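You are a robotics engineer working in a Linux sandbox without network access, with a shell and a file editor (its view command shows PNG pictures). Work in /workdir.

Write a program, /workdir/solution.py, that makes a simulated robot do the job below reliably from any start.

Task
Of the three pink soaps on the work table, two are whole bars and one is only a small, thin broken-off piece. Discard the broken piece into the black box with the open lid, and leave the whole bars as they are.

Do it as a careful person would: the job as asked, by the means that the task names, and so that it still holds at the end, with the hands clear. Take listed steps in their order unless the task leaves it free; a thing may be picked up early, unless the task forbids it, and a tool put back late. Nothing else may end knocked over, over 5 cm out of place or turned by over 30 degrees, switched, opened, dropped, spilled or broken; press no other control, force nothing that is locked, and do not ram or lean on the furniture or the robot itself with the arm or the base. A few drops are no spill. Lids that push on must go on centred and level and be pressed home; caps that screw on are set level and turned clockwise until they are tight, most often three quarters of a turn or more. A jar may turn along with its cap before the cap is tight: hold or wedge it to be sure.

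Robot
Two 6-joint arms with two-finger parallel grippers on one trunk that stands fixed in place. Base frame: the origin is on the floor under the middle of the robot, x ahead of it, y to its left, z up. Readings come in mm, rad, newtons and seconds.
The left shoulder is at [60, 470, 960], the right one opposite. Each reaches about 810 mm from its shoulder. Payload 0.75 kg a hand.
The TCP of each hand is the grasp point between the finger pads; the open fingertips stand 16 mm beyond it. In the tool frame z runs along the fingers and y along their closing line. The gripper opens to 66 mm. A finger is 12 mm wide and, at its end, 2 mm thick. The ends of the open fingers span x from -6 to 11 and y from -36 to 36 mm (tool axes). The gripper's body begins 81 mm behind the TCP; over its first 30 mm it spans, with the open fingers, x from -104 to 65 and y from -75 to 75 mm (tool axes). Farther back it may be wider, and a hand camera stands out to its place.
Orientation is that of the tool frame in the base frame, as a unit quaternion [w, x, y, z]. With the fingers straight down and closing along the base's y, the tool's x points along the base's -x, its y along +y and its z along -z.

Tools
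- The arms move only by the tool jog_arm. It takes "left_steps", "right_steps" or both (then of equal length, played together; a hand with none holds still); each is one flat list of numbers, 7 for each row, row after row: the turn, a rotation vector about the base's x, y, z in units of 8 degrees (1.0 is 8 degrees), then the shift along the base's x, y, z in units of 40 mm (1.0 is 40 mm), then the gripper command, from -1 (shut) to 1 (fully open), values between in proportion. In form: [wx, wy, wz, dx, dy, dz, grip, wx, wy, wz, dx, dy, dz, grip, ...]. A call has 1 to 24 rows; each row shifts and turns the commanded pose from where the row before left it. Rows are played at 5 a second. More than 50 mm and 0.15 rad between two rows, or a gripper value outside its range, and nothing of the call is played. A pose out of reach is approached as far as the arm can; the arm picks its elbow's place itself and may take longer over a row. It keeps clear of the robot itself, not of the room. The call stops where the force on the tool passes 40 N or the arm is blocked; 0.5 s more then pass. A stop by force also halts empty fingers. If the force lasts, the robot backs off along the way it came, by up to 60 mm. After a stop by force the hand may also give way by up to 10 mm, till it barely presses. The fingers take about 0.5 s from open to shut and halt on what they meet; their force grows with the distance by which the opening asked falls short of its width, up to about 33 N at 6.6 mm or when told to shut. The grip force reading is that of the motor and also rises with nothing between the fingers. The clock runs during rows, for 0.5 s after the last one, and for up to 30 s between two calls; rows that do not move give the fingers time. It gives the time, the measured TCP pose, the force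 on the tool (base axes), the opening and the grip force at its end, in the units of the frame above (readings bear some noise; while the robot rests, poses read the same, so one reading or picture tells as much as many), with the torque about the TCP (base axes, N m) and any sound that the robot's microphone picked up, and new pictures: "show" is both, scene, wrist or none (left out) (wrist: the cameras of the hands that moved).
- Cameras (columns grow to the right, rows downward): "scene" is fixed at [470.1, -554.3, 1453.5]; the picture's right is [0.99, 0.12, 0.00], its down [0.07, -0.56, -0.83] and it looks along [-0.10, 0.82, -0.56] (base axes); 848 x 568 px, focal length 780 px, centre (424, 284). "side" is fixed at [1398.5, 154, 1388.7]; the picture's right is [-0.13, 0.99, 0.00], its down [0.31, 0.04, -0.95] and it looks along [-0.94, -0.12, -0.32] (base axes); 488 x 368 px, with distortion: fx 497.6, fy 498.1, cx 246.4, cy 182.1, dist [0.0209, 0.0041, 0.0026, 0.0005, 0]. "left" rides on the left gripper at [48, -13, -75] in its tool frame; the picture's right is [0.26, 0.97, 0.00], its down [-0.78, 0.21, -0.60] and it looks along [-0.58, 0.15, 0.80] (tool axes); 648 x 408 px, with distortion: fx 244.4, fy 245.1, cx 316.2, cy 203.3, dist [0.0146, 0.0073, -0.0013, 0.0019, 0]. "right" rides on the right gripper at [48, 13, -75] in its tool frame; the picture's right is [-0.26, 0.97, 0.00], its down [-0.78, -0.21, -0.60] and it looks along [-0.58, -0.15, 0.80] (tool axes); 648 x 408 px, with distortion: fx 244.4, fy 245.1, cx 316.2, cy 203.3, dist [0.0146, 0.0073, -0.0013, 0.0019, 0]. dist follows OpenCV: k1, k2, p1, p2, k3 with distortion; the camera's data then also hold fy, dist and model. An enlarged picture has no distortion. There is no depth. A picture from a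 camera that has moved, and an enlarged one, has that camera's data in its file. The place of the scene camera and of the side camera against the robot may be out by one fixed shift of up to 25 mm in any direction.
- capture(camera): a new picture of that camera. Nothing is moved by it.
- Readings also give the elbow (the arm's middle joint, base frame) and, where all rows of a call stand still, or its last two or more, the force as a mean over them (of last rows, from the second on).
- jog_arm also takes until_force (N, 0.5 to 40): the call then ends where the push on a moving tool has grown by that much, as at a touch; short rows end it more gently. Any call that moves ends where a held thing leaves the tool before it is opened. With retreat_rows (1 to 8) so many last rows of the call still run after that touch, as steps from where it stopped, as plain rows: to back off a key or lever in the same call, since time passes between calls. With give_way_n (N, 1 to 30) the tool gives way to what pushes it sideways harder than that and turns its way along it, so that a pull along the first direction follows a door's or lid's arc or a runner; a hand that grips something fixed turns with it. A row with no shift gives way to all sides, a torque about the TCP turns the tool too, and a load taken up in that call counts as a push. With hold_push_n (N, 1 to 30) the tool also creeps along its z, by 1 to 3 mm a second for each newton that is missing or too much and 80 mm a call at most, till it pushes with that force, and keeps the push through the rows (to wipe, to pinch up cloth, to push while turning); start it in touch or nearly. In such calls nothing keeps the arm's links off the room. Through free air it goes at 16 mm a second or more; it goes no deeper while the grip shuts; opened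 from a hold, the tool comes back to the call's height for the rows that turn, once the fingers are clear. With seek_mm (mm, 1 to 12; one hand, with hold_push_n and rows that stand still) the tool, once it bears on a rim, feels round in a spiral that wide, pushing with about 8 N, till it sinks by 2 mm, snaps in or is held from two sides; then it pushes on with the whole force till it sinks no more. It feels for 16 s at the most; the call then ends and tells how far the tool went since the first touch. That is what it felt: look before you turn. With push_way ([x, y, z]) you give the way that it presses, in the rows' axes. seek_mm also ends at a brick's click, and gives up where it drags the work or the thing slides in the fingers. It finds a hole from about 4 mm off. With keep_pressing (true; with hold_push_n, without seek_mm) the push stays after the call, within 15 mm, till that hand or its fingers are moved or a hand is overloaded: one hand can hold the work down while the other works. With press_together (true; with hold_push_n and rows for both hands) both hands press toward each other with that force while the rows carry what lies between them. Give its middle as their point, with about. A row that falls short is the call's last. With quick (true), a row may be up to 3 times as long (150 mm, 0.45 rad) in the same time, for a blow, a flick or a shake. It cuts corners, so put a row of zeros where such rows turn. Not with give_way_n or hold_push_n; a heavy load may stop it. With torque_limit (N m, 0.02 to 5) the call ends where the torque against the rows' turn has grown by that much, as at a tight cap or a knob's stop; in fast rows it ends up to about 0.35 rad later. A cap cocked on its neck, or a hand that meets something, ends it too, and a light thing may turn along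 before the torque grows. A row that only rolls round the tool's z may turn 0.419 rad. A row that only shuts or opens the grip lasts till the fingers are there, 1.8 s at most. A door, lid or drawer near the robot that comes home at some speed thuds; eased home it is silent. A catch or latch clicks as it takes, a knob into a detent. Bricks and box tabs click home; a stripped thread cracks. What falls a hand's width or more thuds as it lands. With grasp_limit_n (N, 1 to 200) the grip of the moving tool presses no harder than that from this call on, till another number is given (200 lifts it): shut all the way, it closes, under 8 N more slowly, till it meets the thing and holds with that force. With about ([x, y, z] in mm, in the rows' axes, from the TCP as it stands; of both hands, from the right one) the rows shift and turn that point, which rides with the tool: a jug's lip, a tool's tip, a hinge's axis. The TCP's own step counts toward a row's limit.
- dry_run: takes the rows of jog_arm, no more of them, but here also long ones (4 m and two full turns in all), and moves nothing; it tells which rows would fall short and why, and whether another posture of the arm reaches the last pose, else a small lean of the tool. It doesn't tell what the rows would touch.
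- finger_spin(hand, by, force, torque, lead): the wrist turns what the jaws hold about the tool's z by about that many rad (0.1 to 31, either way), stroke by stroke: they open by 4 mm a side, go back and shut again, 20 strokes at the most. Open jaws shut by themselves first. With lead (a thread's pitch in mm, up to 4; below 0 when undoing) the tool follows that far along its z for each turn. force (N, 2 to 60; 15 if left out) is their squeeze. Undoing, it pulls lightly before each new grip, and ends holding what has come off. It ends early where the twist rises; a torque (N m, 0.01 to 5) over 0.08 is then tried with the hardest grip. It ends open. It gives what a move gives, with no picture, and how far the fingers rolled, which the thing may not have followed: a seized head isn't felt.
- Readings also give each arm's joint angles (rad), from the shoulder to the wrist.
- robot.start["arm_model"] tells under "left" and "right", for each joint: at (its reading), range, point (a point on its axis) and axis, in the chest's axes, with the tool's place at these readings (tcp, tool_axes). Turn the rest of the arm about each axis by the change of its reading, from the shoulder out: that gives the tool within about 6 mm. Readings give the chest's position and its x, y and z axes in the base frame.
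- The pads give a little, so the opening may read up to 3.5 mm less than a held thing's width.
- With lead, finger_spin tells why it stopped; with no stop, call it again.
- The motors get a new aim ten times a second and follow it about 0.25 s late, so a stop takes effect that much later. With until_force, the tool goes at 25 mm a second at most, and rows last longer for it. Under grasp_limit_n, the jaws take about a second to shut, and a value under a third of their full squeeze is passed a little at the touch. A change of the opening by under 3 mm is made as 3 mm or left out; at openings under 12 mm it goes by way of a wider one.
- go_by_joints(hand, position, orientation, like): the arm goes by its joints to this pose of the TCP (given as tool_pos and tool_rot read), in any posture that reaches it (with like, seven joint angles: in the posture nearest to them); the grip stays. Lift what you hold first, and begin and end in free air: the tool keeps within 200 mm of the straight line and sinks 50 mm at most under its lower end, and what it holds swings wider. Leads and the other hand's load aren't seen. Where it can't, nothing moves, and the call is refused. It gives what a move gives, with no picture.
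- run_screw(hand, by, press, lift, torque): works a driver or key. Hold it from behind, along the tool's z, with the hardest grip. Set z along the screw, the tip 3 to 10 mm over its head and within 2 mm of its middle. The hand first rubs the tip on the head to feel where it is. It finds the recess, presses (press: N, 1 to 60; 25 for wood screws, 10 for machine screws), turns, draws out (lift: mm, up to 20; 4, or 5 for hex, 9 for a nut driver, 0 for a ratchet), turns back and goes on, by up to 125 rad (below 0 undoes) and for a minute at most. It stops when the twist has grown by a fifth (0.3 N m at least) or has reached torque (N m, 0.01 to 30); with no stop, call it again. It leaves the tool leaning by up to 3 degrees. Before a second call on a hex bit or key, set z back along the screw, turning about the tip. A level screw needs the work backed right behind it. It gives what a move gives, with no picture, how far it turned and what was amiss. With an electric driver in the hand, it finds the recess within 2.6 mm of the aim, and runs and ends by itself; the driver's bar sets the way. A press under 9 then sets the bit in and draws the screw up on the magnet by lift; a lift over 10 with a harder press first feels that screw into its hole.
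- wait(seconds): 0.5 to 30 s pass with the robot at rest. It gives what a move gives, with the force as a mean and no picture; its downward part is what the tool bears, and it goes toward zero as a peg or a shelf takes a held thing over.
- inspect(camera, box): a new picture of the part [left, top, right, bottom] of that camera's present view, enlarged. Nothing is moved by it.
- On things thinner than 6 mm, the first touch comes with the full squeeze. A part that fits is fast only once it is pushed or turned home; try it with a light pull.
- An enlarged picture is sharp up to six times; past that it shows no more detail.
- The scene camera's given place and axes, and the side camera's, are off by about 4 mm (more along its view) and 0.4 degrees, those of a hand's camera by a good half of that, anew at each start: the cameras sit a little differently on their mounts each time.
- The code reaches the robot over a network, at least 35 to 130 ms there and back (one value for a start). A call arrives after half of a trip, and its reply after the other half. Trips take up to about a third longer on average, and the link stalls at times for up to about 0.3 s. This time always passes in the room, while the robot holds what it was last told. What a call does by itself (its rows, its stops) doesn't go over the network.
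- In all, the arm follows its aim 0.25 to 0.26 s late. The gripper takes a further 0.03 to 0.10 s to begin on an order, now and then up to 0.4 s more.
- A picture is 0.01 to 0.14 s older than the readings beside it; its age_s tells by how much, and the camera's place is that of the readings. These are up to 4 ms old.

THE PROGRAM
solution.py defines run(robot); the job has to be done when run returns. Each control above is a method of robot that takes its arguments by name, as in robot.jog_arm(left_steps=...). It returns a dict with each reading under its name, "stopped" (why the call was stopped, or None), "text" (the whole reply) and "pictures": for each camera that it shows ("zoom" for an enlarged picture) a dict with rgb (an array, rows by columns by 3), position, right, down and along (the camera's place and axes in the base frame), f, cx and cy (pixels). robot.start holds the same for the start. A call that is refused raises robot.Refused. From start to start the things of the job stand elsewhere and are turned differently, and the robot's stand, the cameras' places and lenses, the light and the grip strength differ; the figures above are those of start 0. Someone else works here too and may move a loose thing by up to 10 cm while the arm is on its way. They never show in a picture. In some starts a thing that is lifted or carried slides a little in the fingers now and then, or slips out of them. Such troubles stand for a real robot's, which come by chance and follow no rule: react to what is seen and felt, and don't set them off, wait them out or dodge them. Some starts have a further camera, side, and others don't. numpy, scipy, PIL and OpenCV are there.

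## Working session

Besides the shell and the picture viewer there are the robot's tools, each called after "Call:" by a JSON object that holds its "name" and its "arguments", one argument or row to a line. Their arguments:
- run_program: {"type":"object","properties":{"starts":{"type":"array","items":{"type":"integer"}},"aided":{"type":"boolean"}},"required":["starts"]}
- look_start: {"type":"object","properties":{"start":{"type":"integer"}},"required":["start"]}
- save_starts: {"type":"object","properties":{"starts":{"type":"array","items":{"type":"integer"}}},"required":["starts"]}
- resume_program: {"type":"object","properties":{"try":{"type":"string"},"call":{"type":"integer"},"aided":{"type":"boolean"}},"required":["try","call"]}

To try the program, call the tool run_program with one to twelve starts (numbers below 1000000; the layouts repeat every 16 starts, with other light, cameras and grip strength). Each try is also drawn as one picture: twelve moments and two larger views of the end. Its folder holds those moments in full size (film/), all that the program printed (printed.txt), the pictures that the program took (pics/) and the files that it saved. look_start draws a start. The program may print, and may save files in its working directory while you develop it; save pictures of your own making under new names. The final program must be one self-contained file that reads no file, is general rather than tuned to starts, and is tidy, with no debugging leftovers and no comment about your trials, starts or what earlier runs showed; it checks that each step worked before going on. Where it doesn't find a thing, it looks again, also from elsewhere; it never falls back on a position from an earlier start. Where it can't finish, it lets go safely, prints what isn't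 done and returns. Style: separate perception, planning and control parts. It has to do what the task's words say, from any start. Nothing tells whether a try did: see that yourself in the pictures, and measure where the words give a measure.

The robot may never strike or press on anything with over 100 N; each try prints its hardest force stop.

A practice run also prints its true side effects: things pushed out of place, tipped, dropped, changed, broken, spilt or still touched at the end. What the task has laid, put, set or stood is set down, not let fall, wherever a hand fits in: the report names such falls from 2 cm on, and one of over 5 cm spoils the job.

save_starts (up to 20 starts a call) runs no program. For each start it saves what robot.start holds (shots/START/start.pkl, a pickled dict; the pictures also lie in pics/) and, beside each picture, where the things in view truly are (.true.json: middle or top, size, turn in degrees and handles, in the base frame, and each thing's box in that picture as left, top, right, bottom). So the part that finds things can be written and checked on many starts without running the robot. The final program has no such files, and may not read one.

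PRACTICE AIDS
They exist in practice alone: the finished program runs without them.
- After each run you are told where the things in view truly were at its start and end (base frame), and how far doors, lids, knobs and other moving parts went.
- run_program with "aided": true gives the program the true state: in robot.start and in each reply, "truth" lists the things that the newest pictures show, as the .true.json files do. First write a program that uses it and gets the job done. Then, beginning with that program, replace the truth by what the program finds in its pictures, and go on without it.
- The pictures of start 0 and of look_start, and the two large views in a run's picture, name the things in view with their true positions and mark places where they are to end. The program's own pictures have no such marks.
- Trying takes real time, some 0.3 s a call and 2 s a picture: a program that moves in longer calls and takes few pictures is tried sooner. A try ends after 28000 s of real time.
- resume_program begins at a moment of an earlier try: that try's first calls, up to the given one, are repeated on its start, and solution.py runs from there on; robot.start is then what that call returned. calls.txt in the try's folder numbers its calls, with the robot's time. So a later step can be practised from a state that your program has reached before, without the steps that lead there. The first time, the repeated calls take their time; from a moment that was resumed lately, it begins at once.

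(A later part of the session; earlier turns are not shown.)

Call:
{"name": "run_program", "arguments": {
  "starts": [1000,1001,1002,1003,1004,1005,1006,1007,1008,1009,1010,1011],
  "aided": false
}}

```text
start 1000: the program ran to its end; ended at 91 s after 53 calls; force stops 0; side effects: none; picture: runs/015_start1000/film.png
truly, at the start (base frame, mm): soap end middle [410.0, 110.0, 847.0], turned -2.0 degrees; cotton pad box middle [586.0, 51.0, 891.0], turned -42.0 degrees; soap bar middle [450.0, -20.0, 858.0], turned 160.0 degrees; soap bar middle [450.0, 230.0, 858.0], turned 90.0 degrees; cotton pad box lid middle [601.0, 68.0, 984.0], turned to 80.0 degrees (shut 0.0, open 80.0); sewing machine stitch length dial middle [620.0, 335.0, 950.0], turned to 0.0 degrees (shut 0.0, open 120.0); sewing machine crank middle [680.0, 267.0, 1040.0], turned to -0.0 degrees (shut 0.0, open 360.0)
truly, at the end (base frame, mm): soap end middle [588.0, 36.0, 851.0], turned 61.0 degrees; cotton pad box middle [586.0, 51.0, 891.0], turned -42.0 degrees; soap bar middle [450.0, 230.0, 858.0], turned 90.0 degrees; sewing machine stitch length dial middle [620.0, 335.0, 950.0], turned to 0.0 degrees (shut 0.0, open 120.0); linen napkin middle [569.0, -379.0, 852.0], its own corners [[709.0, -508.0, 853.0], [699.0, -248.0, 853.0], [436.0, -254.0, 853.0], [446.0, -514.0, 853.0]], 100% lying open; sewing machine crank middle [680.0, 267.0, 1040.0], turned to -0.0 degrees (shut 0.0, open 360.0); cotton pad box lid middle [601.0, 68.0, 984.0], turned to 80.0 degrees (shut 0.0, open 80.0)
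truly, parts that move: cotton pad box lid turns from 0 (shut) to 80 (open) degrees: 80 at the start, 80 to 80 on the way, 80 at the end; sewing machine stitch length dial turns from 0 (shut) to 120 (open) degrees: 0 at the start, 0 to 0 on the way, 0 at the end; sewing machine crank turns from 0 (shut) to 360 (open) degrees: -0 at the start, -0 to -0 on the way, -0 at the end; work table notions top drawer slides from 0 (shut) to 350 (open) mm: 0 at the start, 0 to 0 on the way, 0 at the end
Done: the broken piece lies in the box, and the hands are clear.

start 1001: the program ran to its end; ended at 85 s after 54 calls; force stops 0; side effects: none; picture: runs/015_start1001/film.png
truly, at the start (base frame, mm): soap end middle [364.0, 78.0, 847.0], turned -151.0 degrees; cotton pad box middle [567.0, 0.0, 891.0], turned -134.0 degrees; soap bar middle [400.0, -70.0, 858.0], turned 160.0 degrees; soap bar middle [400.0, 180.0, 858.0], turned 90.0 degrees; cotton pad box lid middle [583.0, -16.0, 984.0], turned to 80.0 degrees (shut 0.0, open 80.0); sewing machine stitch length dial middle [570.0, 285.0, 950.0], turned to 0.0 degrees (shut 0.0, open 120.0); sewing machine crank middle [630.0, 217.0, 1040.0], turned to -0.0 degrees (shut 0.0, open 360.0)
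truly, at the end (base frame, mm): cotton pad box middle [568.0, -1.0, 891.0], turned -134.0 degrees; soap bar middle [400.0, 180.0, 858.0], turned 90.0 degrees; sewing machine stitch length dial middle [570.0, 285.0, 950.0], turned to 0.0 degrees (shut 0.0, open 120.0); sewing machine crank middle [630.0, 217.0, 1040.0], turned to -0.0 degrees (shut 0.0, open 360.0); soap bar middle [400.0, -70.0, 858.0], turned 160.0 degrees; linen napkin middle [519.0, -429.0, 852.0], its own corners [[659.0, -558.0, 853.0], [649.0, -298.0, 853.0], [386.0, -304.0, 853.0], [396.0, -564.0, 853.0]], 100% lying open; presser foot middle [634.0, 536.0, 1060.0], slid to 0.0 (shut 0.0, open 25.0)
truly, parts that move: cotton pad box lid turns from 0 (shut) to 80 (open) degrees: 80 at the start, 80 to 80 on the way, 80 at the end; sewing machine stitch length dial turns from 0 (shut) to 120 (open) degrees: 0 at the start, 0 to 0 on the way, 0 at the end; sewing machine crank turns from 0 (shut) to 360 (open) degrees: -0 at the start, -0 to -0 on the way, -0 at the end; presser foot slides from 0 (shut) to 25 (open) mm: 0 at the start, 0 to 0 on the way, 0 at the end; work table notions top drawer slides from 0 (shut) to 350 (open) mm: 0 at the start, 0 to 0 on the way, 0 at the end; needle bar slides from 0 (shut) to 22 (open) mm: 0 at the start, 0 to 0 on the way, 0 at the end
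Done: the broken piece lies in the box, and the hands are clear.

start 1002: the program ran to its end; ended at 89 s after 64 calls; force stops 0; side effects: none; picture: runs/015_start1002/film.png
truly, at the start (base frame, mm): soap end middle [368.0, 43.0, 847.0], turned -125.0 degrees; cotton pad box middle [528.0, -94.0, 891.0], turned 125.0 degrees; cotton pad box lid middle [509.0, -107.0, 984.0], turned to 80.0 degrees (shut 0.0, open 80.0); soap bar middle [400.0, 180.0, 858.0], turned 90.0 degrees; soap bar middle [400.0, -70.0, 858.0], turned 160.0 degrees; sewing machine crank middle [630.0, 217.0, 1040.0], turned to -0.0 degrees (shut 0.0, open 360.0); sewing machine stitch length dial middle [570.0, 285.0, 950.0], turned to 0.0 degrees (shut 0.0, open 120.0)
truly, at the end (base frame, mm): soap end middle [537.0, -74.0, 859.0], turned -39.0 degrees; cotton pad box middle [528.0, -94.0, 891.0], turned 125.0 degrees; soap bar middle [400.0, 180.0, 858.0], turned 90.0 degrees; cotton pad box lid middle [509.0, -107.0, 984.0], turned to 80.0 degrees (shut 0.0, open 80.0); sewing machine stitch length dial middle [570.0, 285.0, 950.0], turned to 0.0 degrees (shut 0.0, open 120.0); sewing machine crank middle [630.0, 217.0, 1040.0], turned to -0.0 degrees (shut 0.0, open 360.0); soap bar middle [400.0, -70.0, 858.0], turned 160.0 degrees; linen napkin middle [519.0, -429.0, 852.0], its own corners [[659.0, -558.0, 853.0], [649.0, -298.0, 853.0], [386.0, -304.0, 853.0], [396.0, -564.0, 853.0]], 100% lying open; thread spool middle [370.0, 620.0, 865.0], turned 90.0 degrees; presser foot middle [634.0, 536.0, 1060.0], slid to 0.0 (shut 0.0, open 25.0)
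truly, parts that move: cotton pad box lid turns from 0 (shut) to 80 (open) degrees: 80 at the start, 80 to 80 on the way, 80 at the end; sewing machine crank turns from 0 (shut) to 360 (open) degrees: -0 at the start, -0 to -0 on the way, -0 at the end; sewing machine stitch length dial turns from 0 (shut) to 120 (open) degrees: 0 at the start, 0 to 0 on the way, 0 at the end; presser foot slides from 0 (shut) to 25 (open) mm: 0 at the start, 0 to 0 on the way, 0 at the end; needle bar slides from 0 (shut) to 22 (open) mm: 0 at the start, 0 to 0 on the way, 0 at the end; work table notions top drawer slides from 0 (shut) to 350 (open) mm: 0 at the start, 0 to 0 on the way, 0 at the end
Done: the broken piece lies in the box, and the hands are clear.

start 1003: the program ran to its end; ended at 86 s after 56 calls; force stops 0; side effects: none; picture: runs/015_start1003/film.png
truly, at the start (base frame, mm): soap end middle [485.0, 11.0, 847.0], turned -97.0 degrees; cotton pad box middle [561.0, -155.0, 891.0], turned -56.0 degrees; soap bar middle [400.0, 130.0, 858.0], turned 90.0 degrees; soap bar middle [400.0, -120.0, 858.0], turned 160.0 degrees; cotton pad box lid middle [580.0, -142.0, 984.0], turned to 80.0 degrees (shut 0.0, open 80.0); sewing machine crank middle [630.0, 167.0, 1040.0], turned to -0.0 degrees (shut 0.0, open 360.0); sewing machine stitch length dial middle [570.0, 235.0, 950.0], turned to 0.0 degrees (shut 0.0, open 120.0)
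truly, at the end (base frame, mm): soap end middle [552.0, -138.0, 860.0], turned 49.0 degrees; cotton pad box middle [561.0, -155.0, 891.0], turned -56.0 degrees; soap bar middle [400.0, 130.0, 858.0], turned 90.0 degrees; soap bar middle [400.0, -120.0, 858.0], turned 160.0 degrees; sewing machine stitch length dial middle [570.0, 235.0, 950.0], turned to 0.0 degrees (shut 0.0, open 120.0); cotton pad box lid middle [580.0, -142.0, 984.0], turned to 80.0 degrees (shut 0.0, open 80.0); thread spool middle [370.0, 570.0, 865.0], turned 90.0 degrees; sewing machine crank middle [630.0, 167.0, 1040.0], turned to -0.0 degrees (shut 0.0, open 360.0); presser foot middle [634.0, 486.0, 1060.0], slid to 0.0 (shut 0.0, open 25.0); linen napkin middle [519.0, -479.0, 852.0], its own corners [[659.0, -608.0, 853.0], [649.0, -348.0, 853.0], [386.0, -354.0, 853.0], [396.0, -614.0, 853.0]], 100% lying open; thread spool middle [370.0, 625.0, 865.0], turned 90.0 degrees; needle bar middle [612.0, 486.0, 955.0], slid to 0.0 (shut 0.0, open 22.0)
truly, parts that move: cotton pad box lid turns from 0 (shut) to 80 (open) degrees: 80 at the start, 80 to 80 on the way, 80 at the end; sewing machine crank turns from 0 (shut) to 360 (open) degrees: -0 at the start, -0 to -0 on the way, -0 at the end; sewing machine stitch length dial turns from 0 (shut) to 120 (open) degrees: 0 at the start, 0 to 0 on the way, 0 at the end; presser foot slides from 0 (shut) to 25 (open) mm: 0 at the start, 0 to 0 on the way, 0 at the end; needle bar slides from 0 (shut) to 22 (open) mm: 0 at the start, 0 to 0 on the way, 0 at the end; work table notions top drawer slides from 0 (shut) to 350 (open) mm: 0 at the start, 0 to 0 on the way, 0 at the end
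Done: the broken piece lies in the box, and the hands are clear.

start 1004: the program ran to its end; ended at 123 s after 72 calls; force stops 0; side effects: none; picture: runs/015_start1004/film.png
truly, at the start (base frame, mm): soap end middle [470.0, 61.0, 847.0], turned -19.0 degrees; cotton pad box middle [599.0, 0.0, 891.0], turned 35.0 degrees; soap bar middle [450.0, -70.0, 858.0], turned 160.0 degrees; soap bar middle [450.0, 180.0, 858.0], turned 90.0 degrees; cotton pad box lid middle [586.0, 19.0, 984.0], turned to 80.0 degrees (shut 0.0, open 80.0); sewing machine crank middle [680.0, 217.0, 1040.0], turned to -0.0 degrees (shut 0.0, open 360.0); sewing machine stitch length dial middle [620.0, 285.0, 950.0], turned to 0.0 degrees (shut 0.0, open 120.0)
truly, at the end (base frame, mm): cotton pad box middle [598.0, 0.0, 891.0], turned 35.0 degrees; soap bar middle [450.0, 180.0, 858.0], turned 90.0 degrees; sewing machine stitch length dial middle [620.0, 285.0, 950.0], turned to 0.0 degrees (shut 0.0, open 120.0); soap bar middle [450.0, -70.0, 858.0], turned 160.0 degrees; linen napkin middle [569.0, -429.0, 852.0], its own corners [[709.0, -558.0, 853.0], [699.0, -298.0, 853.0], [436.0, -304.0, 853.0], [446.0, -564.0, 853.0]], 100% lying open; sewing machine crank middle [680.0, 217.0, 1040.0], turned to -0.0 degrees (shut 0.0, open 360.0)
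truly, parts that move: cotton pad box lid turns from 0 (shut) to 80 (open) degrees: 80 at the start, 80 to 80 on the way, 80 at the end; sewing machine crank turns from 0 (shut) to 360 (open) degrees: -0 at the start, -0 to -0 on the way, -0 at the end; sewing machine stitch length dial turns from 0 (shut) to 120 (open) degrees: 0 at the start, 0 to 0 on the way, 0 at the end; work table notions top drawer slides from 0 (shut) to 350 (open) mm: 0 at the start, 0 to 0 on the way, 0 at the end
Setback: the piece is no longer where it was.
Done: the broken piece lies in the box, and the hands are clear.

start 1005: the program ran to its end; ended at 82 s after 53 calls; force stops 0; side effects: none; picture: runs/015_start1005/film.png
truly, at the start (base frame, mm): soap end middle [424.0, 28.0, 847.0], turned -154.0 degrees; cotton pad box middle [525.0, 34.0, 891.0], turned 112.0 degrees; soap bar middle [400.0, 180.0, 858.0], turned 90.0 degrees; cotton pad box lid middle [504.0, 26.0, 984.0], turned to 80.0 degrees (shut 0.0, open 80.0); soap bar middle [400.0, -70.0, 858.0], turned 160.0 degrees; sewing machine stitch length dial middle [570.0, 285.0, 950.0], turned to 0.0 degrees (shut 0.0, open 120.0); sewing machine crank middle [630.0, 218.0, 1040.0], turned to -0.0 degrees (shut 0.0, open 360.0)
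truly, at the end (base frame, mm): cotton pad box middle [525.0, 34.0, 891.0], turned 112.0 degrees; soap bar middle [400.0, 180.0, 858.0], turned 90.0 degrees; sewing machine stitch length dial middle [570.0, 285.0, 950.0], turned to 0.0 degrees (shut 0.0, open 120.0); sewing machine crank middle [630.0, 218.0, 1040.0], turned to -0.0 degrees (shut 0.0, open 360.0); soap bar middle [400.0, -70.0, 858.0], turned 160.0 degrees; cotton pad box lid middle [504.0, 26.0, 984.0], turned to 80.0 degrees (shut 0.0, open 80.0); linen napkin middle [519.0, -428.0, 852.0], its own corners [[659.0, -558.0, 853.0], [649.0, -297.0, 853.0], [386.0, -304.0, 853.0], [396.0, -564.0, 853.0]], 100% lying open; thread spool middle [370.0, 620.0, 865.0], turned 90.0 degrees; presser foot middle [633.0, 536.0, 1060.0], slid to 0.0 (shut 0.0, open 25.0); needle bar middle [612.0, 536.0, 955.0], slid to 0.0 (shut 0.0, open 22.0)
truly, parts that move: cotton pad box lid turns from 0 (shut) to 80 (open) degrees: 80 at the start, 80 to 80 on the way, 80 at the end; sewing machine stitch length dial turns from 0 (shut) to 120 (open) degrees: 0 at the start, 0 to 0 on the way, 0 at the end; sewing machine crank turns from 0 (shut) to 360 (open) degrees: -0 at the start, -0 to -0 on the way, -0 at the end; presser foot slides from 0 (shut) to 25 (open) mm: 0 at the start, 0 to 0 on the way, 0 at the end; work table notions top drawer slides from 0 (shut) to 350 (open) mm: 0 at the start, 0 to 0 on the way, 0 at the end; needle bar slides from 0 (shut) to 22 (open) mm: 0 at the start, 0 to 0 on the way, 0 at the end
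Done: the broken piece lies in the box, and the hands are clear.

start 1006: the program ran to its end; ended at 86 s after 51 calls; force stops 0; side effects: none; picture: runs/015_start1006/film.png
truly, at the start (base frame, mm): soap end middle [452.0, 84.0, 847.0], turned 79.0 degrees; cotton pad box middle [535.0, -97.0, 891.0], turned -103.0 degrees; soap bar middle [400.0, -70.0, 858.0], turned 160.0 degrees; soap bar middle [400.0, 180.0, 858.0], turned 90.0 degrees; cotton pad box lid middle [557.0, -102.0, 984.0], turned to 80.0 degrees (shut 0.0, open 80.0); sewing machine crank middle [630.0, 217.0, 1040.0], turned to -0.0 degrees (shut 0.0, open 360.0); sewing machine stitch length dial middle [570.0, 285.0, 950.0], turned to 0.0 degrees (shut 0.0, open 120.0)
truly, at the end (base frame, mm): cotton pad box middle [536.0, -97.0, 891.0], turned -103.0 degrees; soap bar middle [400.0, 180.0, 858.0], turned 90.0 degrees; sewing machine stitch length dial middle [570.0, 285.0, 950.0], turned to 0.0 degrees (shut 0.0, open 120.0); sewing machine crank middle [630.0, 217.0, 1040.0], turned to -0.0 degrees (shut 0.0, open 360.0); cotton pad box lid middle [558.0, -102.0, 984.0], turned to 80.0 degrees (shut 0.0, open 80.0); soap bar middle [400.0, -70.0, 858.0], turned 160.0 degrees; linen napkin middle [519.0, -429.0, 852.0], its own corners [[659.0, -558.0, 853.0], [649.0, -298.0, 853.0], [386.0, -304.0, 853.0], [396.0, -564.0, 853.0]], 100% lying open; presser foot middle [634.0, 536.0, 1060.0], slid to 0.0 (shut 0.0, open 25.0); thread spool middle [370.0, 620.0, 865.0], turned 90.0 degrees
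truly, parts that move: cotton pad box lid turns from 0 (shut) to 80 (open) degrees: 80 at the start, 80 to 80 on the way, 80 at the end; sewing machine crank turns from 0 (shut) to 360 (open) degrees: -0 at the start, -0 to -0 on the way, -0 at the end; sewing machine stitch length dial turns from 0 (shut) to 120 (open) degrees: 0 at the start, 0 to 0 on the way, 0 at the end; presser foot slides from 0 (shut) to 25 (open) mm: 0 at the start, 0 to 0 on the way, 0 at the end; work table notions top drawer slides from 0 (shut) to 350 (open) mm: 0 at the start, 0 to 0 on the way, 0 at the end
Done: the broken piece lies in the box, and the hands are clear.

start 1007: the program ran to its end; ended at 98 s after 59 calls; force stops 0; side effects: none; picture: runs/015_start1007/film.png
truly, at the start (base frame, mm): soap end middle [531.0, 64.0, 847.0], turned -172.0 degrees; cotton pad box middle [549.0, -84.0, 891.0], turned 40.0 degrees; soap bar middle [400.0, -70.0, 858.0], turned 160.0 degrees; cotton pad box lid middle [534.0, -67.0, 984.0], turned to 80.0 degrees (shut 0.0, open 80.0); soap bar middle [400.0, 180.0, 858.0], turned 90.0 degrees; sewing machine crank middle [630.0, 217.0, 1040.0], turned to -0.0 degrees (shut 0.0, open 360.0); sewing machine stitch length dial middle [570.0, 285.0, 950.0], turned to 0.0 degrees (shut 0.0, open 120.0)
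truly, at the end (base frame, mm): soap end middle [541.0, -101.0, 851.0], turned 16.0 degrees; cotton pad box middle [549.0, -84.0, 891.0], turned 40.0 degrees; soap bar middle [400.0, 180.0, 858.0], turned 90.0 degrees; sewing machine stitch length dial middle [570.0, 285.0, 950.0], turned to 0.0 degrees (shut 0.0, open 120.0); sewing machine crank middle [630.0, 217.0, 1040.0], turned to -0.0 degrees (shut 0.0, open 360.0); cotton pad box lid middle [535.0, -67.0, 984.0], turned to 80.0 degrees (shut 0.0, open 80.0); soap bar middle [400.0, -70.0, 858.0], turned 160.0 degrees; linen napkin middle [519.0, -429.0, 852.0], its own corners [[659.0, -558.0, 853.0], [649.0, -298.0, 853.0], [386.0, -304.0, 853.0], [396.0, -564.0, 853.0]], 100% lying open; thread spool middle [370.0, 620.0, 865.0], turned 90.0 degrees; presser foot middle [634.0, 536.0, 1060.0], slid to 0.0 (shut 0.0, open 25.0)
truly, parts that move: cotton pad box lid turns from 0 (shut) to 80 (open) degrees: 80 at the start, 80 to 80 on the way, 80 at the end; sewing machine crank turns from 0 (shut) to 360 (open) degrees: -0 at the start, -0 to -0 on the way, -0 at the end; sewing machine stitch length dial turns from 0 (shut) to 120 (open) degrees: 0 at the start, 0 to 0 on the way, 0 at the end; presser foot slides from 0 (shut) to 25 (open) mm: 0 at the start, 0 to 0 on the way, 0 at the end; work table notions top drawer slides from 0 (shut) to 350 (open) mm: 0 at the start, 0 to 0 on the way, 0 at the end; needle bar slides from 0 (shut) to 22 (open) mm: 0 at the start, 0 to 0 on the way, 0 at the end
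Done: the broken piece lies in the box, and the hands are clear.

start 1008: the program ran to its end; ended at 84 s after 52 calls; force stops 0; side effects: none; picture: runs/015_start1008/film.png
truly, at the start (base frame, mm): soap end middle [385.0, 154.0, 847.0], turned -123.0 degrees; cotton pad box middle [570.0, -34.0, 891.0], turned 24.0 degrees; soap bar middle [400.0, 230.0, 858.0], turned 90.0 degrees; soap bar middle [400.0, -20.0, 858.0], turned 160.0 degrees; cotton pad box lid middle [561.0, -13.0, 984.0], turned to 80.0 degrees (shut 0.0, open 80.0); sewing machine crank middle [630.0, 267.0, 1040.0], turned to -0.0 degrees (shut 0.0, open 360.0); sewing machine stitch length dial middle [570.0, 335.0, 950.0], turned to 0.0 degrees (shut 0.0, open 120.0)
truly, at the end (base frame, mm): cotton pad box middle [572.0, -34.0, 891.0], turned 24.0 degrees; soap bar middle [400.0, 230.0, 858.0], turned 90.0 degrees; sewing machine stitch length dial middle [570.0, 335.0, 950.0], turned to 0.0 degrees (shut 0.0, open 120.0); sewing machine crank middle [630.0, 267.0, 1040.0], turned to -0.0 degrees (shut 0.0, open 360.0); linen napkin middle [519.0, -379.0, 852.0], its own corners [[659.0, -508.0, 853.0], [649.0, -248.0, 853.0], [386.0, -254.0, 853.0], [396.0, -514.0, 853.0]], 100% lying open; soap bar middle [400.0, -20.0, 858.0], turned 160.0 degrees
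truly, parts that move: cotton pad box lid turns from 0 (shut) to 80 (open) degrees: 80 at the start, 80 to 80 on the way, 80 at the end; sewing machine crank turns from 0 (shut) to 360 (open) degrees: -0 at the start, -0 to -0 on the way, -0 at the end; sewing machine stitch length dial turns from 0 (shut) to 120 (open) degrees: 0 at the start, 0 to 0 on the way, 0 at the end; work table notions top drawer slides from 0 (shut) to 350 (open) mm: 0 at the start, 0 to 0 on the way, 0 at the end
Done: the broken piece lies in the box, and the hands are clear.

start 1009: the program ran to its end; ended at 100 s after 58 calls; force stops 0; side effects: none; picture: runs/015_start1009/film.png
truly, at the start (base frame, mm): soap end middle [504.0, 0.0, 847.0], turned 19.0 degrees; cotton pad box middle [523.0, -99.0, 891.0], turned 23.0 degrees; cotton pad box lid middle [514.0, -78.0, 984.0], turned to 80.0 degrees (shut 0.0, open 80.0); soap bar middle [400.0, 180.0, 858.0], turned 90.0 degrees; soap bar middle [400.0, -70.0, 858.0], turned 160.0 degrees; sewing machine crank middle [630.0, 217.0, 1040.0], turned to -0.0 degrees (shut 0.0, open 360.0); sewing machine stitch length dial middle [570.0, 285.0, 950.0], turned to 0.0 degrees (shut 0.0, open 120.0)
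truly, at the end (base frame, mm): soap end middle [514.0, -108.0, 851.0], turned -161.0 degrees; cotton pad box middle [523.0, -98.0, 891.0], turned 23.0 degrees; soap bar middle [400.0, 180.0, 858.0], turned 90.0 degrees; sewing machine stitch length dial middle [570.0, 285.0, 950.0], turned to 0.0 degrees (shut 0.0, open 120.0); cotton pad box lid middle [514.0, -77.0, 984.0], turned to 80.0 degrees (shut 0.0, open 80.0); sewing machine crank middle [630.0, 217.0, 1040.0], turned to -0.0 degrees (shut 0.0, open 360.0); soap bar middle [400.0, -70.0, 858.0], turned 160.0 degrees; linen napkin middle [519.0, -429.0, 852.0], its own corners [[659.0, -558.0, 853.0], [649.0, -298.0, 853.0], [386.0, -304.0, 853.0], [396.0, -564.0, 853.0]], 100% lying open; thread spool middle [370.0, 620.0, 865.0], turned 90.0 degrees; presser foot middle [634.0, 536.0, 1060.0], slid to 0.0 (shut 0.0, open 25.0); needle bar middle [612.0, 536.0, 955.0], slid to 0.0 (shut 0.0, open 22.0)
truly, parts that move: cotton pad box lid turns from 0 (shut) to 80 (open) degrees: 80 at the start, 80 to 80 on the way, 80 at the end; sewing machine crank turns from 0 (shut) to 360 (open) degrees: -0 at the start, -0 to -0 on the way, -0 at the end; sewing machine stitch length dial turns from 0 (shut) to 120 (open) degrees: 0 at the start, 0 to 0 on the way, 0 at the end; presser foot slides from 0 (shut) to 25 (open) mm: 0 at the start, 0 to 0 on the way, 0 at the end; needle bar slides from 0 (shut) to 22 (open) mm: 0 at the start, 0 to 0 on the way, 0 at the end; work table notions top drawer slides from 0 (shut) to 350 (open) mm: 0 at the start, 0 to 0 on the way, 0 at the end
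Done: the broken piece lies in the box, and the hands are clear.

start 1010: the program ran to its end; ended at 90 s after 54 calls; force stops 0; side effects: none; picture: runs/015_start1010/film.png
truly, at the start (base frame, mm): soap end middle [438.0, 92.0, 847.0], turned 127.0 degrees; cotton pad box middle [571.0, 100.0, 891.0], turned -118.0 degrees; soap bar middle [450.0, 180.0, 858.0], turned 90.0 degrees; cotton pad box lid middle [591.0, 89.0, 984.0], turned to 80.0 degrees (shut 0.0, open 80.0); sewing machine stitch length dial middle [620.0, 285.0, 950.0], turned to 0.0 degrees (shut 0.0, open 120.0); linen napkin middle [569.0, -429.0, 852.0], its own corners [[709.0, -558.0, 853.0], [699.0, -298.0, 853.0], [436.0, -304.0, 853.0], [446.0, -564.0, 853.0]], 100% lying open; sewing machine crank middle [680.0, 217.0, 1040.0], turned to -0.0 degrees (shut 0.0, open 360.0)
truly, at the end (base frame, mm): soap end middle [567.0, 107.0, 851.0], turned -107.0 degrees; cotton pad box middle [571.0, 100.0, 891.0], turned -118.0 degrees; soap bar middle [450.0, 180.0, 858.0], turned 90.0 degrees; sewing machine stitch length dial middle [620.0, 285.0, 950.0], turned to 0.0 degrees (shut 0.0, open 120.0); soap bar middle [450.0, -70.0, 858.0], turned 160.0 degrees; cotton pad box lid middle [592.0, 89.0, 984.0], turned to 80.0 degrees (shut 0.0, open 80.0); sewing machine crank middle [680.0, 217.0, 1040.0], turned to -0.0 degrees (shut 0.0, open 360.0); linen napkin middle [569.0, -429.0, 852.0], its own corners [[709.0, -558.0, 853.0], [699.0, -298.0, 853.0], [436.0, -304.0, 853.0], [446.0, -564.0, 853.0]], 100% lying open; thread spool middle [420.0, 620.0, 865.0], turned 90.0 degrees
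truly, parts that move: cotton pad box lid turns from 0 (shut) to 80 (open) degrees: 80 at the start, 80 to 80 on the way, 80 at the end; sewing machine stitch length dial turns from 0 (shut) to 120 (open) degrees: 0 at the start, 0 to 0 on the way, 0 at the end; sewing machine crank turns from 0 (shut) to 360 (open) degrees: -0 at the start, -0 to -0 on the way, -0 at the end; work table notions top drawer slides from 0 (shut) to 350 (open) mm: 0 at the start, 0 to 0 on the way, 0 at the end; needle bar slides from 0 (shut) to 22 (open) mm: 0 at the start, 0 to 0 on the way, 0 at the end; presser foot slides from 0 (shut) to 25 (open) mm: 0 at the start, 0 to 0 on the way, 0 at the end
Done: the broken piece lies in the box, and the hands are clear.

start 1011: the program ran to its end; ended at 83 s after 53 calls; force stops 0; side effects: none; picture: runs/015_start1011/film.png
truly, at the start (base frame, mm): soap end middle [408.0, 116.0, 847.0], turned 47.0 degrees; cotton pad box middle [618.0, 159.0, 891.0], turned 15.0 degrees; soap bar middle [450.0, 230.0, 858.0], turned 90.0 degrees; cotton pad box lid middle [612.0, 181.0, 984.0], turned to 80.0 degrees (shut 0.0, open 80.0); sewing machine stitch length dial middle [620.0, 335.0, 950.0], turned to 0.0 degrees (shut 0.0, open 120.0); sewing machine crank middle [680.0, 267.0, 1040.0], turned to -0.0 degrees (shut 0.0, open 360.0); linen napkin middle [569.0, -379.0, 852.0], its own corners [[709.0, -508.0, 853.0], [699.0, -248.0, 853.0], [436.0, -254.0, 853.0], [446.0, -514.0, 853.0]], 100% lying open; soap bar middle [450.0, -20.0, 858.0], turned 160.0 degrees
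truly, at the end (base frame, mm): soap end middle [622.0, 152.0, 861.0], turned -147.0 degrees; cotton pad box middle [617.0, 159.0, 891.0], turned 14.0 degrees; soap bar middle [450.0, 230.0, 858.0], turned 90.0 degrees; cotton pad box lid middle [611.0, 181.0, 984.0], turned to 80.0 degrees (shut 0.0, open 80.0); sewing machine stitch length dial middle [620.0, 335.0, 950.0], turned to 0.0 degrees (shut 0.0, open 120.0); linen napkin middle [569.0, -379.0, 852.0], its own corners [[709.0, -508.0, 853.0], [699.0, -248.0, 853.0], [436.0, -254.0, 853.0], [446.0, -514.0, 853.0]], 100% lying open; sewing machine crank middle [680.0, 267.0, 1040.0], turned to -0.0 degrees (shut 0.0, open 360.0); soap bar middle [450.0, -20.0, 858.0], turned 160.0 degrees
truly, parts that move: cotton pad box lid turns from 0 (shut) to 80 (open) degrees: 80 at the start, 80 to 80 on the way, 80 at the end; sewing machine stitch length dial turns from 0 (shut) to 120 (open) degrees: 0 at the start, 0 to 0 on the way, 0 at the end; sewing machine crank turns from 0 (shut) to 360 (open) degrees: -0 at the start, -0 to -0 on the way, -0 at the end; work table notions top drawer slides from 0 (shut) to 350 (open) mm: 0 at the start, 0 to 0 on the way, 0 at the end; presser foot slides from 0 (shut) to 25 (open) mm: 0 at the start, 0 to 0 on the way, 0 at the end; needle bar slides from 0 (shut) to 22 (open) mm: 0 at the start, 0 to 0 on the way, 0 at the end
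Done: the broken piece lies in the box, and the hands are clear.
```

```bash
cd /workdir && ls dev | head -80; ls runs/015_start1001 runs/015_start1001/pics | head -90; cat runs/015_start1001/calls.txt | tail -25 | cut -c1-160
```

```text
acc.py
build.sh
cal.pkl
cal.py
cal2.py
col.py
common.py
drop.py
e1.py
e2.py
ed.py
explib.py
fin.py
g1.py
g2.py
hook.py
k1.py
lay.py
lib.py
m_left_0.png
m_left_1.png
m_left_2.png
m_left_3.png
m_right_0.png
m_right_1.png
m_right_2.png
m_right_3.png
m_scene_0.png
m_scene_1.png
m_scene_2.png
m_scene_3.png
m_side_0.png
m_side_1.png
m_side_2.png
m_side_3.png
maps.py
mv.py
o1.txt
o2.txt
p1.py
p2.py
q1.py
q2.py
q3.py
q4.py
q5.py
q6.py
q7.py
q8.py
replay.py
runlib.py
rv.py
s1.py
s1.txt
s2.py
s3.py
shape.py
show.py
sl.py
solution_final_candidate_1.py
src_008
src_010
src_012
t1.py
t2.py
t3.py
t4.py
t5.py
t6.py
track.py
v.png
v1.png
v11.png
v8.png
runs/015_start1001:
calls.txt
film
film.png
pics
printed.txt
solution.py

runs/015_start1001/pics:
000_left.json
000_left.png
000_right.json
000_right.png
000_scene.json
000_scene.png
000_side.json
000_side.png
004_left.json
004_left.png
004_right.json
004_right.png
005_scene.json
005_scene.png
006_side.json
006_side.png
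010_left.json
010_left.png
011_scene.json
011_scene.png
013_left.json
013_left.png
014_scene.json
014_scene.png
017_left.json
017_left.png
018_scene.json
018_scene.png
021_left.json
021_left.png
022_scene.json
022_scene.png
024_left.json
024_left.png
025_scene.json
025_scene.png
028_left.json
028_left.png
029_scene.json
029_scene.png
033_left.json
033_left.png
035_scene.json
035_scene.png
037_left.json
037_left.png
038_scene.json
038_scene.png
041_left.json
041_left.png
042_scene.json
042_scene.png
044_left.json
044_left.png
045_scene.json
045_scene.png
047_left.json
047_left.png
048_scene.json
048_scene.png
053_left.json
053_left.png
054_scene.json
054_scene.png
058_left.json
058_left.png
058_right.json
058_right.png
059_scene.json
059_scene.png
060_side.json
060_side.png
30 56.1 s jog_arm
31 56.2 s capture
32 57.8 s jog_arm
33 58.6 s jog_arm
34 58.7 s capture
35 61.0 s jog_arm
36 62.4 s jog_arm
37 63.2 s jog_arm
38 63.3 s capture
39 64.9 s jog_arm
40 65.7 s jog_arm
41 66.0 s capture
42 67.5 s jog_arm
43 68.2 s jog_arm
44 68.4 s capture
45 70.0 s jog_arm
46 72.2 s jog_arm
47 73.6 s jog_arm
48 74.4 s jog_arm
49 74.5 s capture
50 80.2 s jog_arm
51 84.2 s jog_arm
52 85.0 s jog_arm
53 85.1 s capture
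54 85.2 s capture
```

View /workdir/runs/015_start1001/film.png

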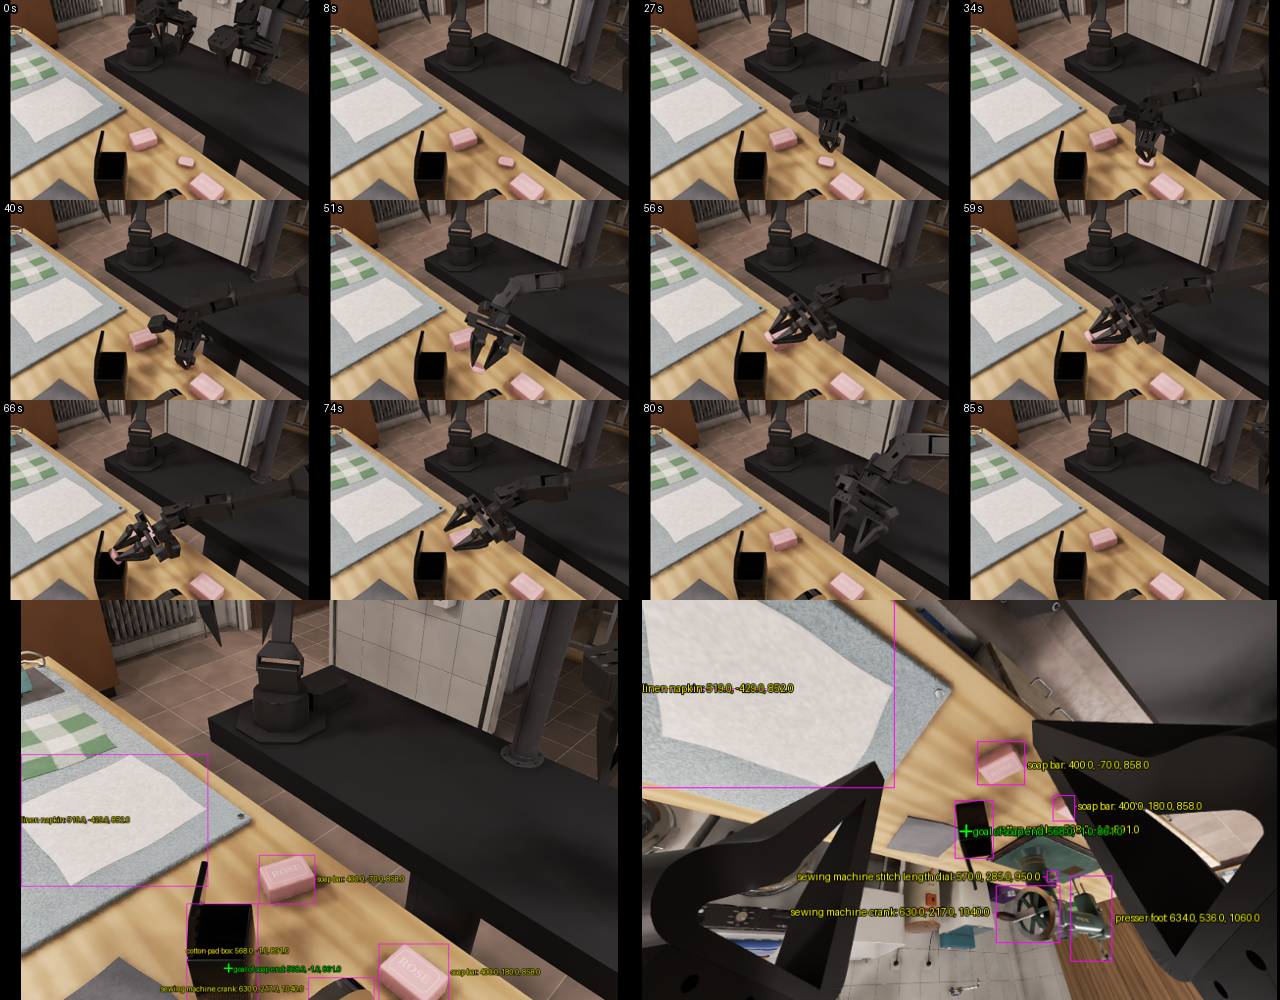

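```bash
cd /workdir && cat > dev/inbox.py <<'E'
"""montage: for each try, hand picture just after release (brightened) and the last scene picture"""
import sys, glob, os, re, cv2, numpy as np
rows=[]
for d in sys.argv[2:]:
    pics=sorted(glob.glob(d+'/pics/*.png'))
    idx={}
    for p in pics:
        n,c=re.match(r'(\d+)_(\w+)\.png',os.path.basename(p)).groups()
        idx.setdefault(int(n),[]).append((c,p))
    singles=[v[0][1] for n,v in sorted(idx.items()) if len(v)==1 and v[0][0] in('left','right')]
    scene=[p for p in pics if p.endswith('scene.png')][-1]
    h=cv2.imread(singles[-1]); s=cv2.imread(scene)
    b=(255*(h/255.)**0.42).astype(np.uint8)
    b=cv2.resize(b,(477,300),interpolation=cv2.INTER_AREA); s=cv2.resize(s,(448,300),interpolation=cv2.INTER_AREA)
    cv2.putText(b,os.path.basename(d)+' '+os.path.basename(singles[-1]),(4,16),0,0.5,(0,255,255),1)
    rows.append(np.hstack([b,s]))
if len(rows)%2: rows.append(0*rows[0])
cv2.imwrite(sys.argv[1],np.vstack([np.hstack(rows[i:i+2]) for i in range(0,len(rows),2)]))
E
python dev/inbox.py dev/inbox_015.png runs/015_start1001 runs/015_start1004 runs/015_start1005 runs/015_start1006 runs/015_start1008
```

```text
(no output)
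```

View /workdir/dev/inbox_015.png

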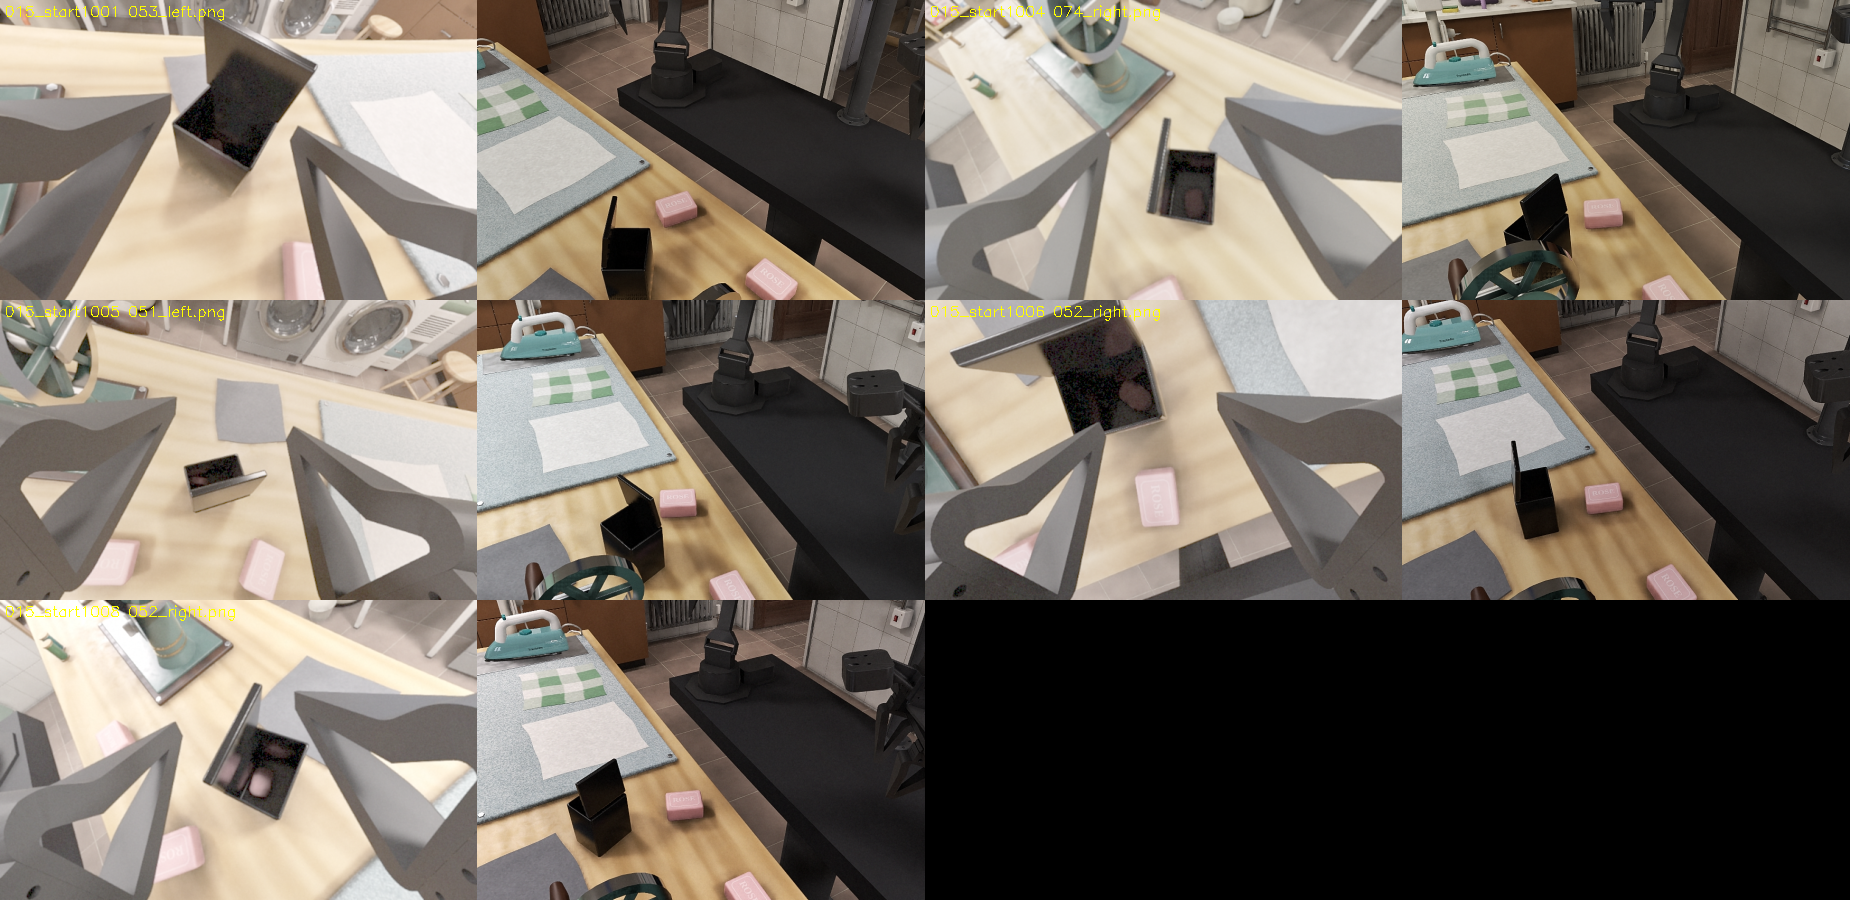

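```bash
cd /workdir && python - <<'E'
import cv2, numpy as np
out=[]
for p,(x,y) in (('runs/015_start1001/pics/053_left.png',(310,175)),('runs/015_start1005/pics/051_left.png',(295,240))):
    h=cv2.imread(p); r=80 if '1001' in p else 50
    c=cv2.GaussianBlur(h.astype(np.float32),(0,0),1.0)[y-r:y+r,x-r:x+r]
    c=np.clip(255*(c/60.)**0.7,0,255).astype(np.uint8)
    out.append(cv2.resize(c,(560,560),interpolation=cv2.INTER_CUBIC))
cv2.imwrite('dev/inbox_zoom.png',np.hstack(out))
E
```

```text
(no output)
```

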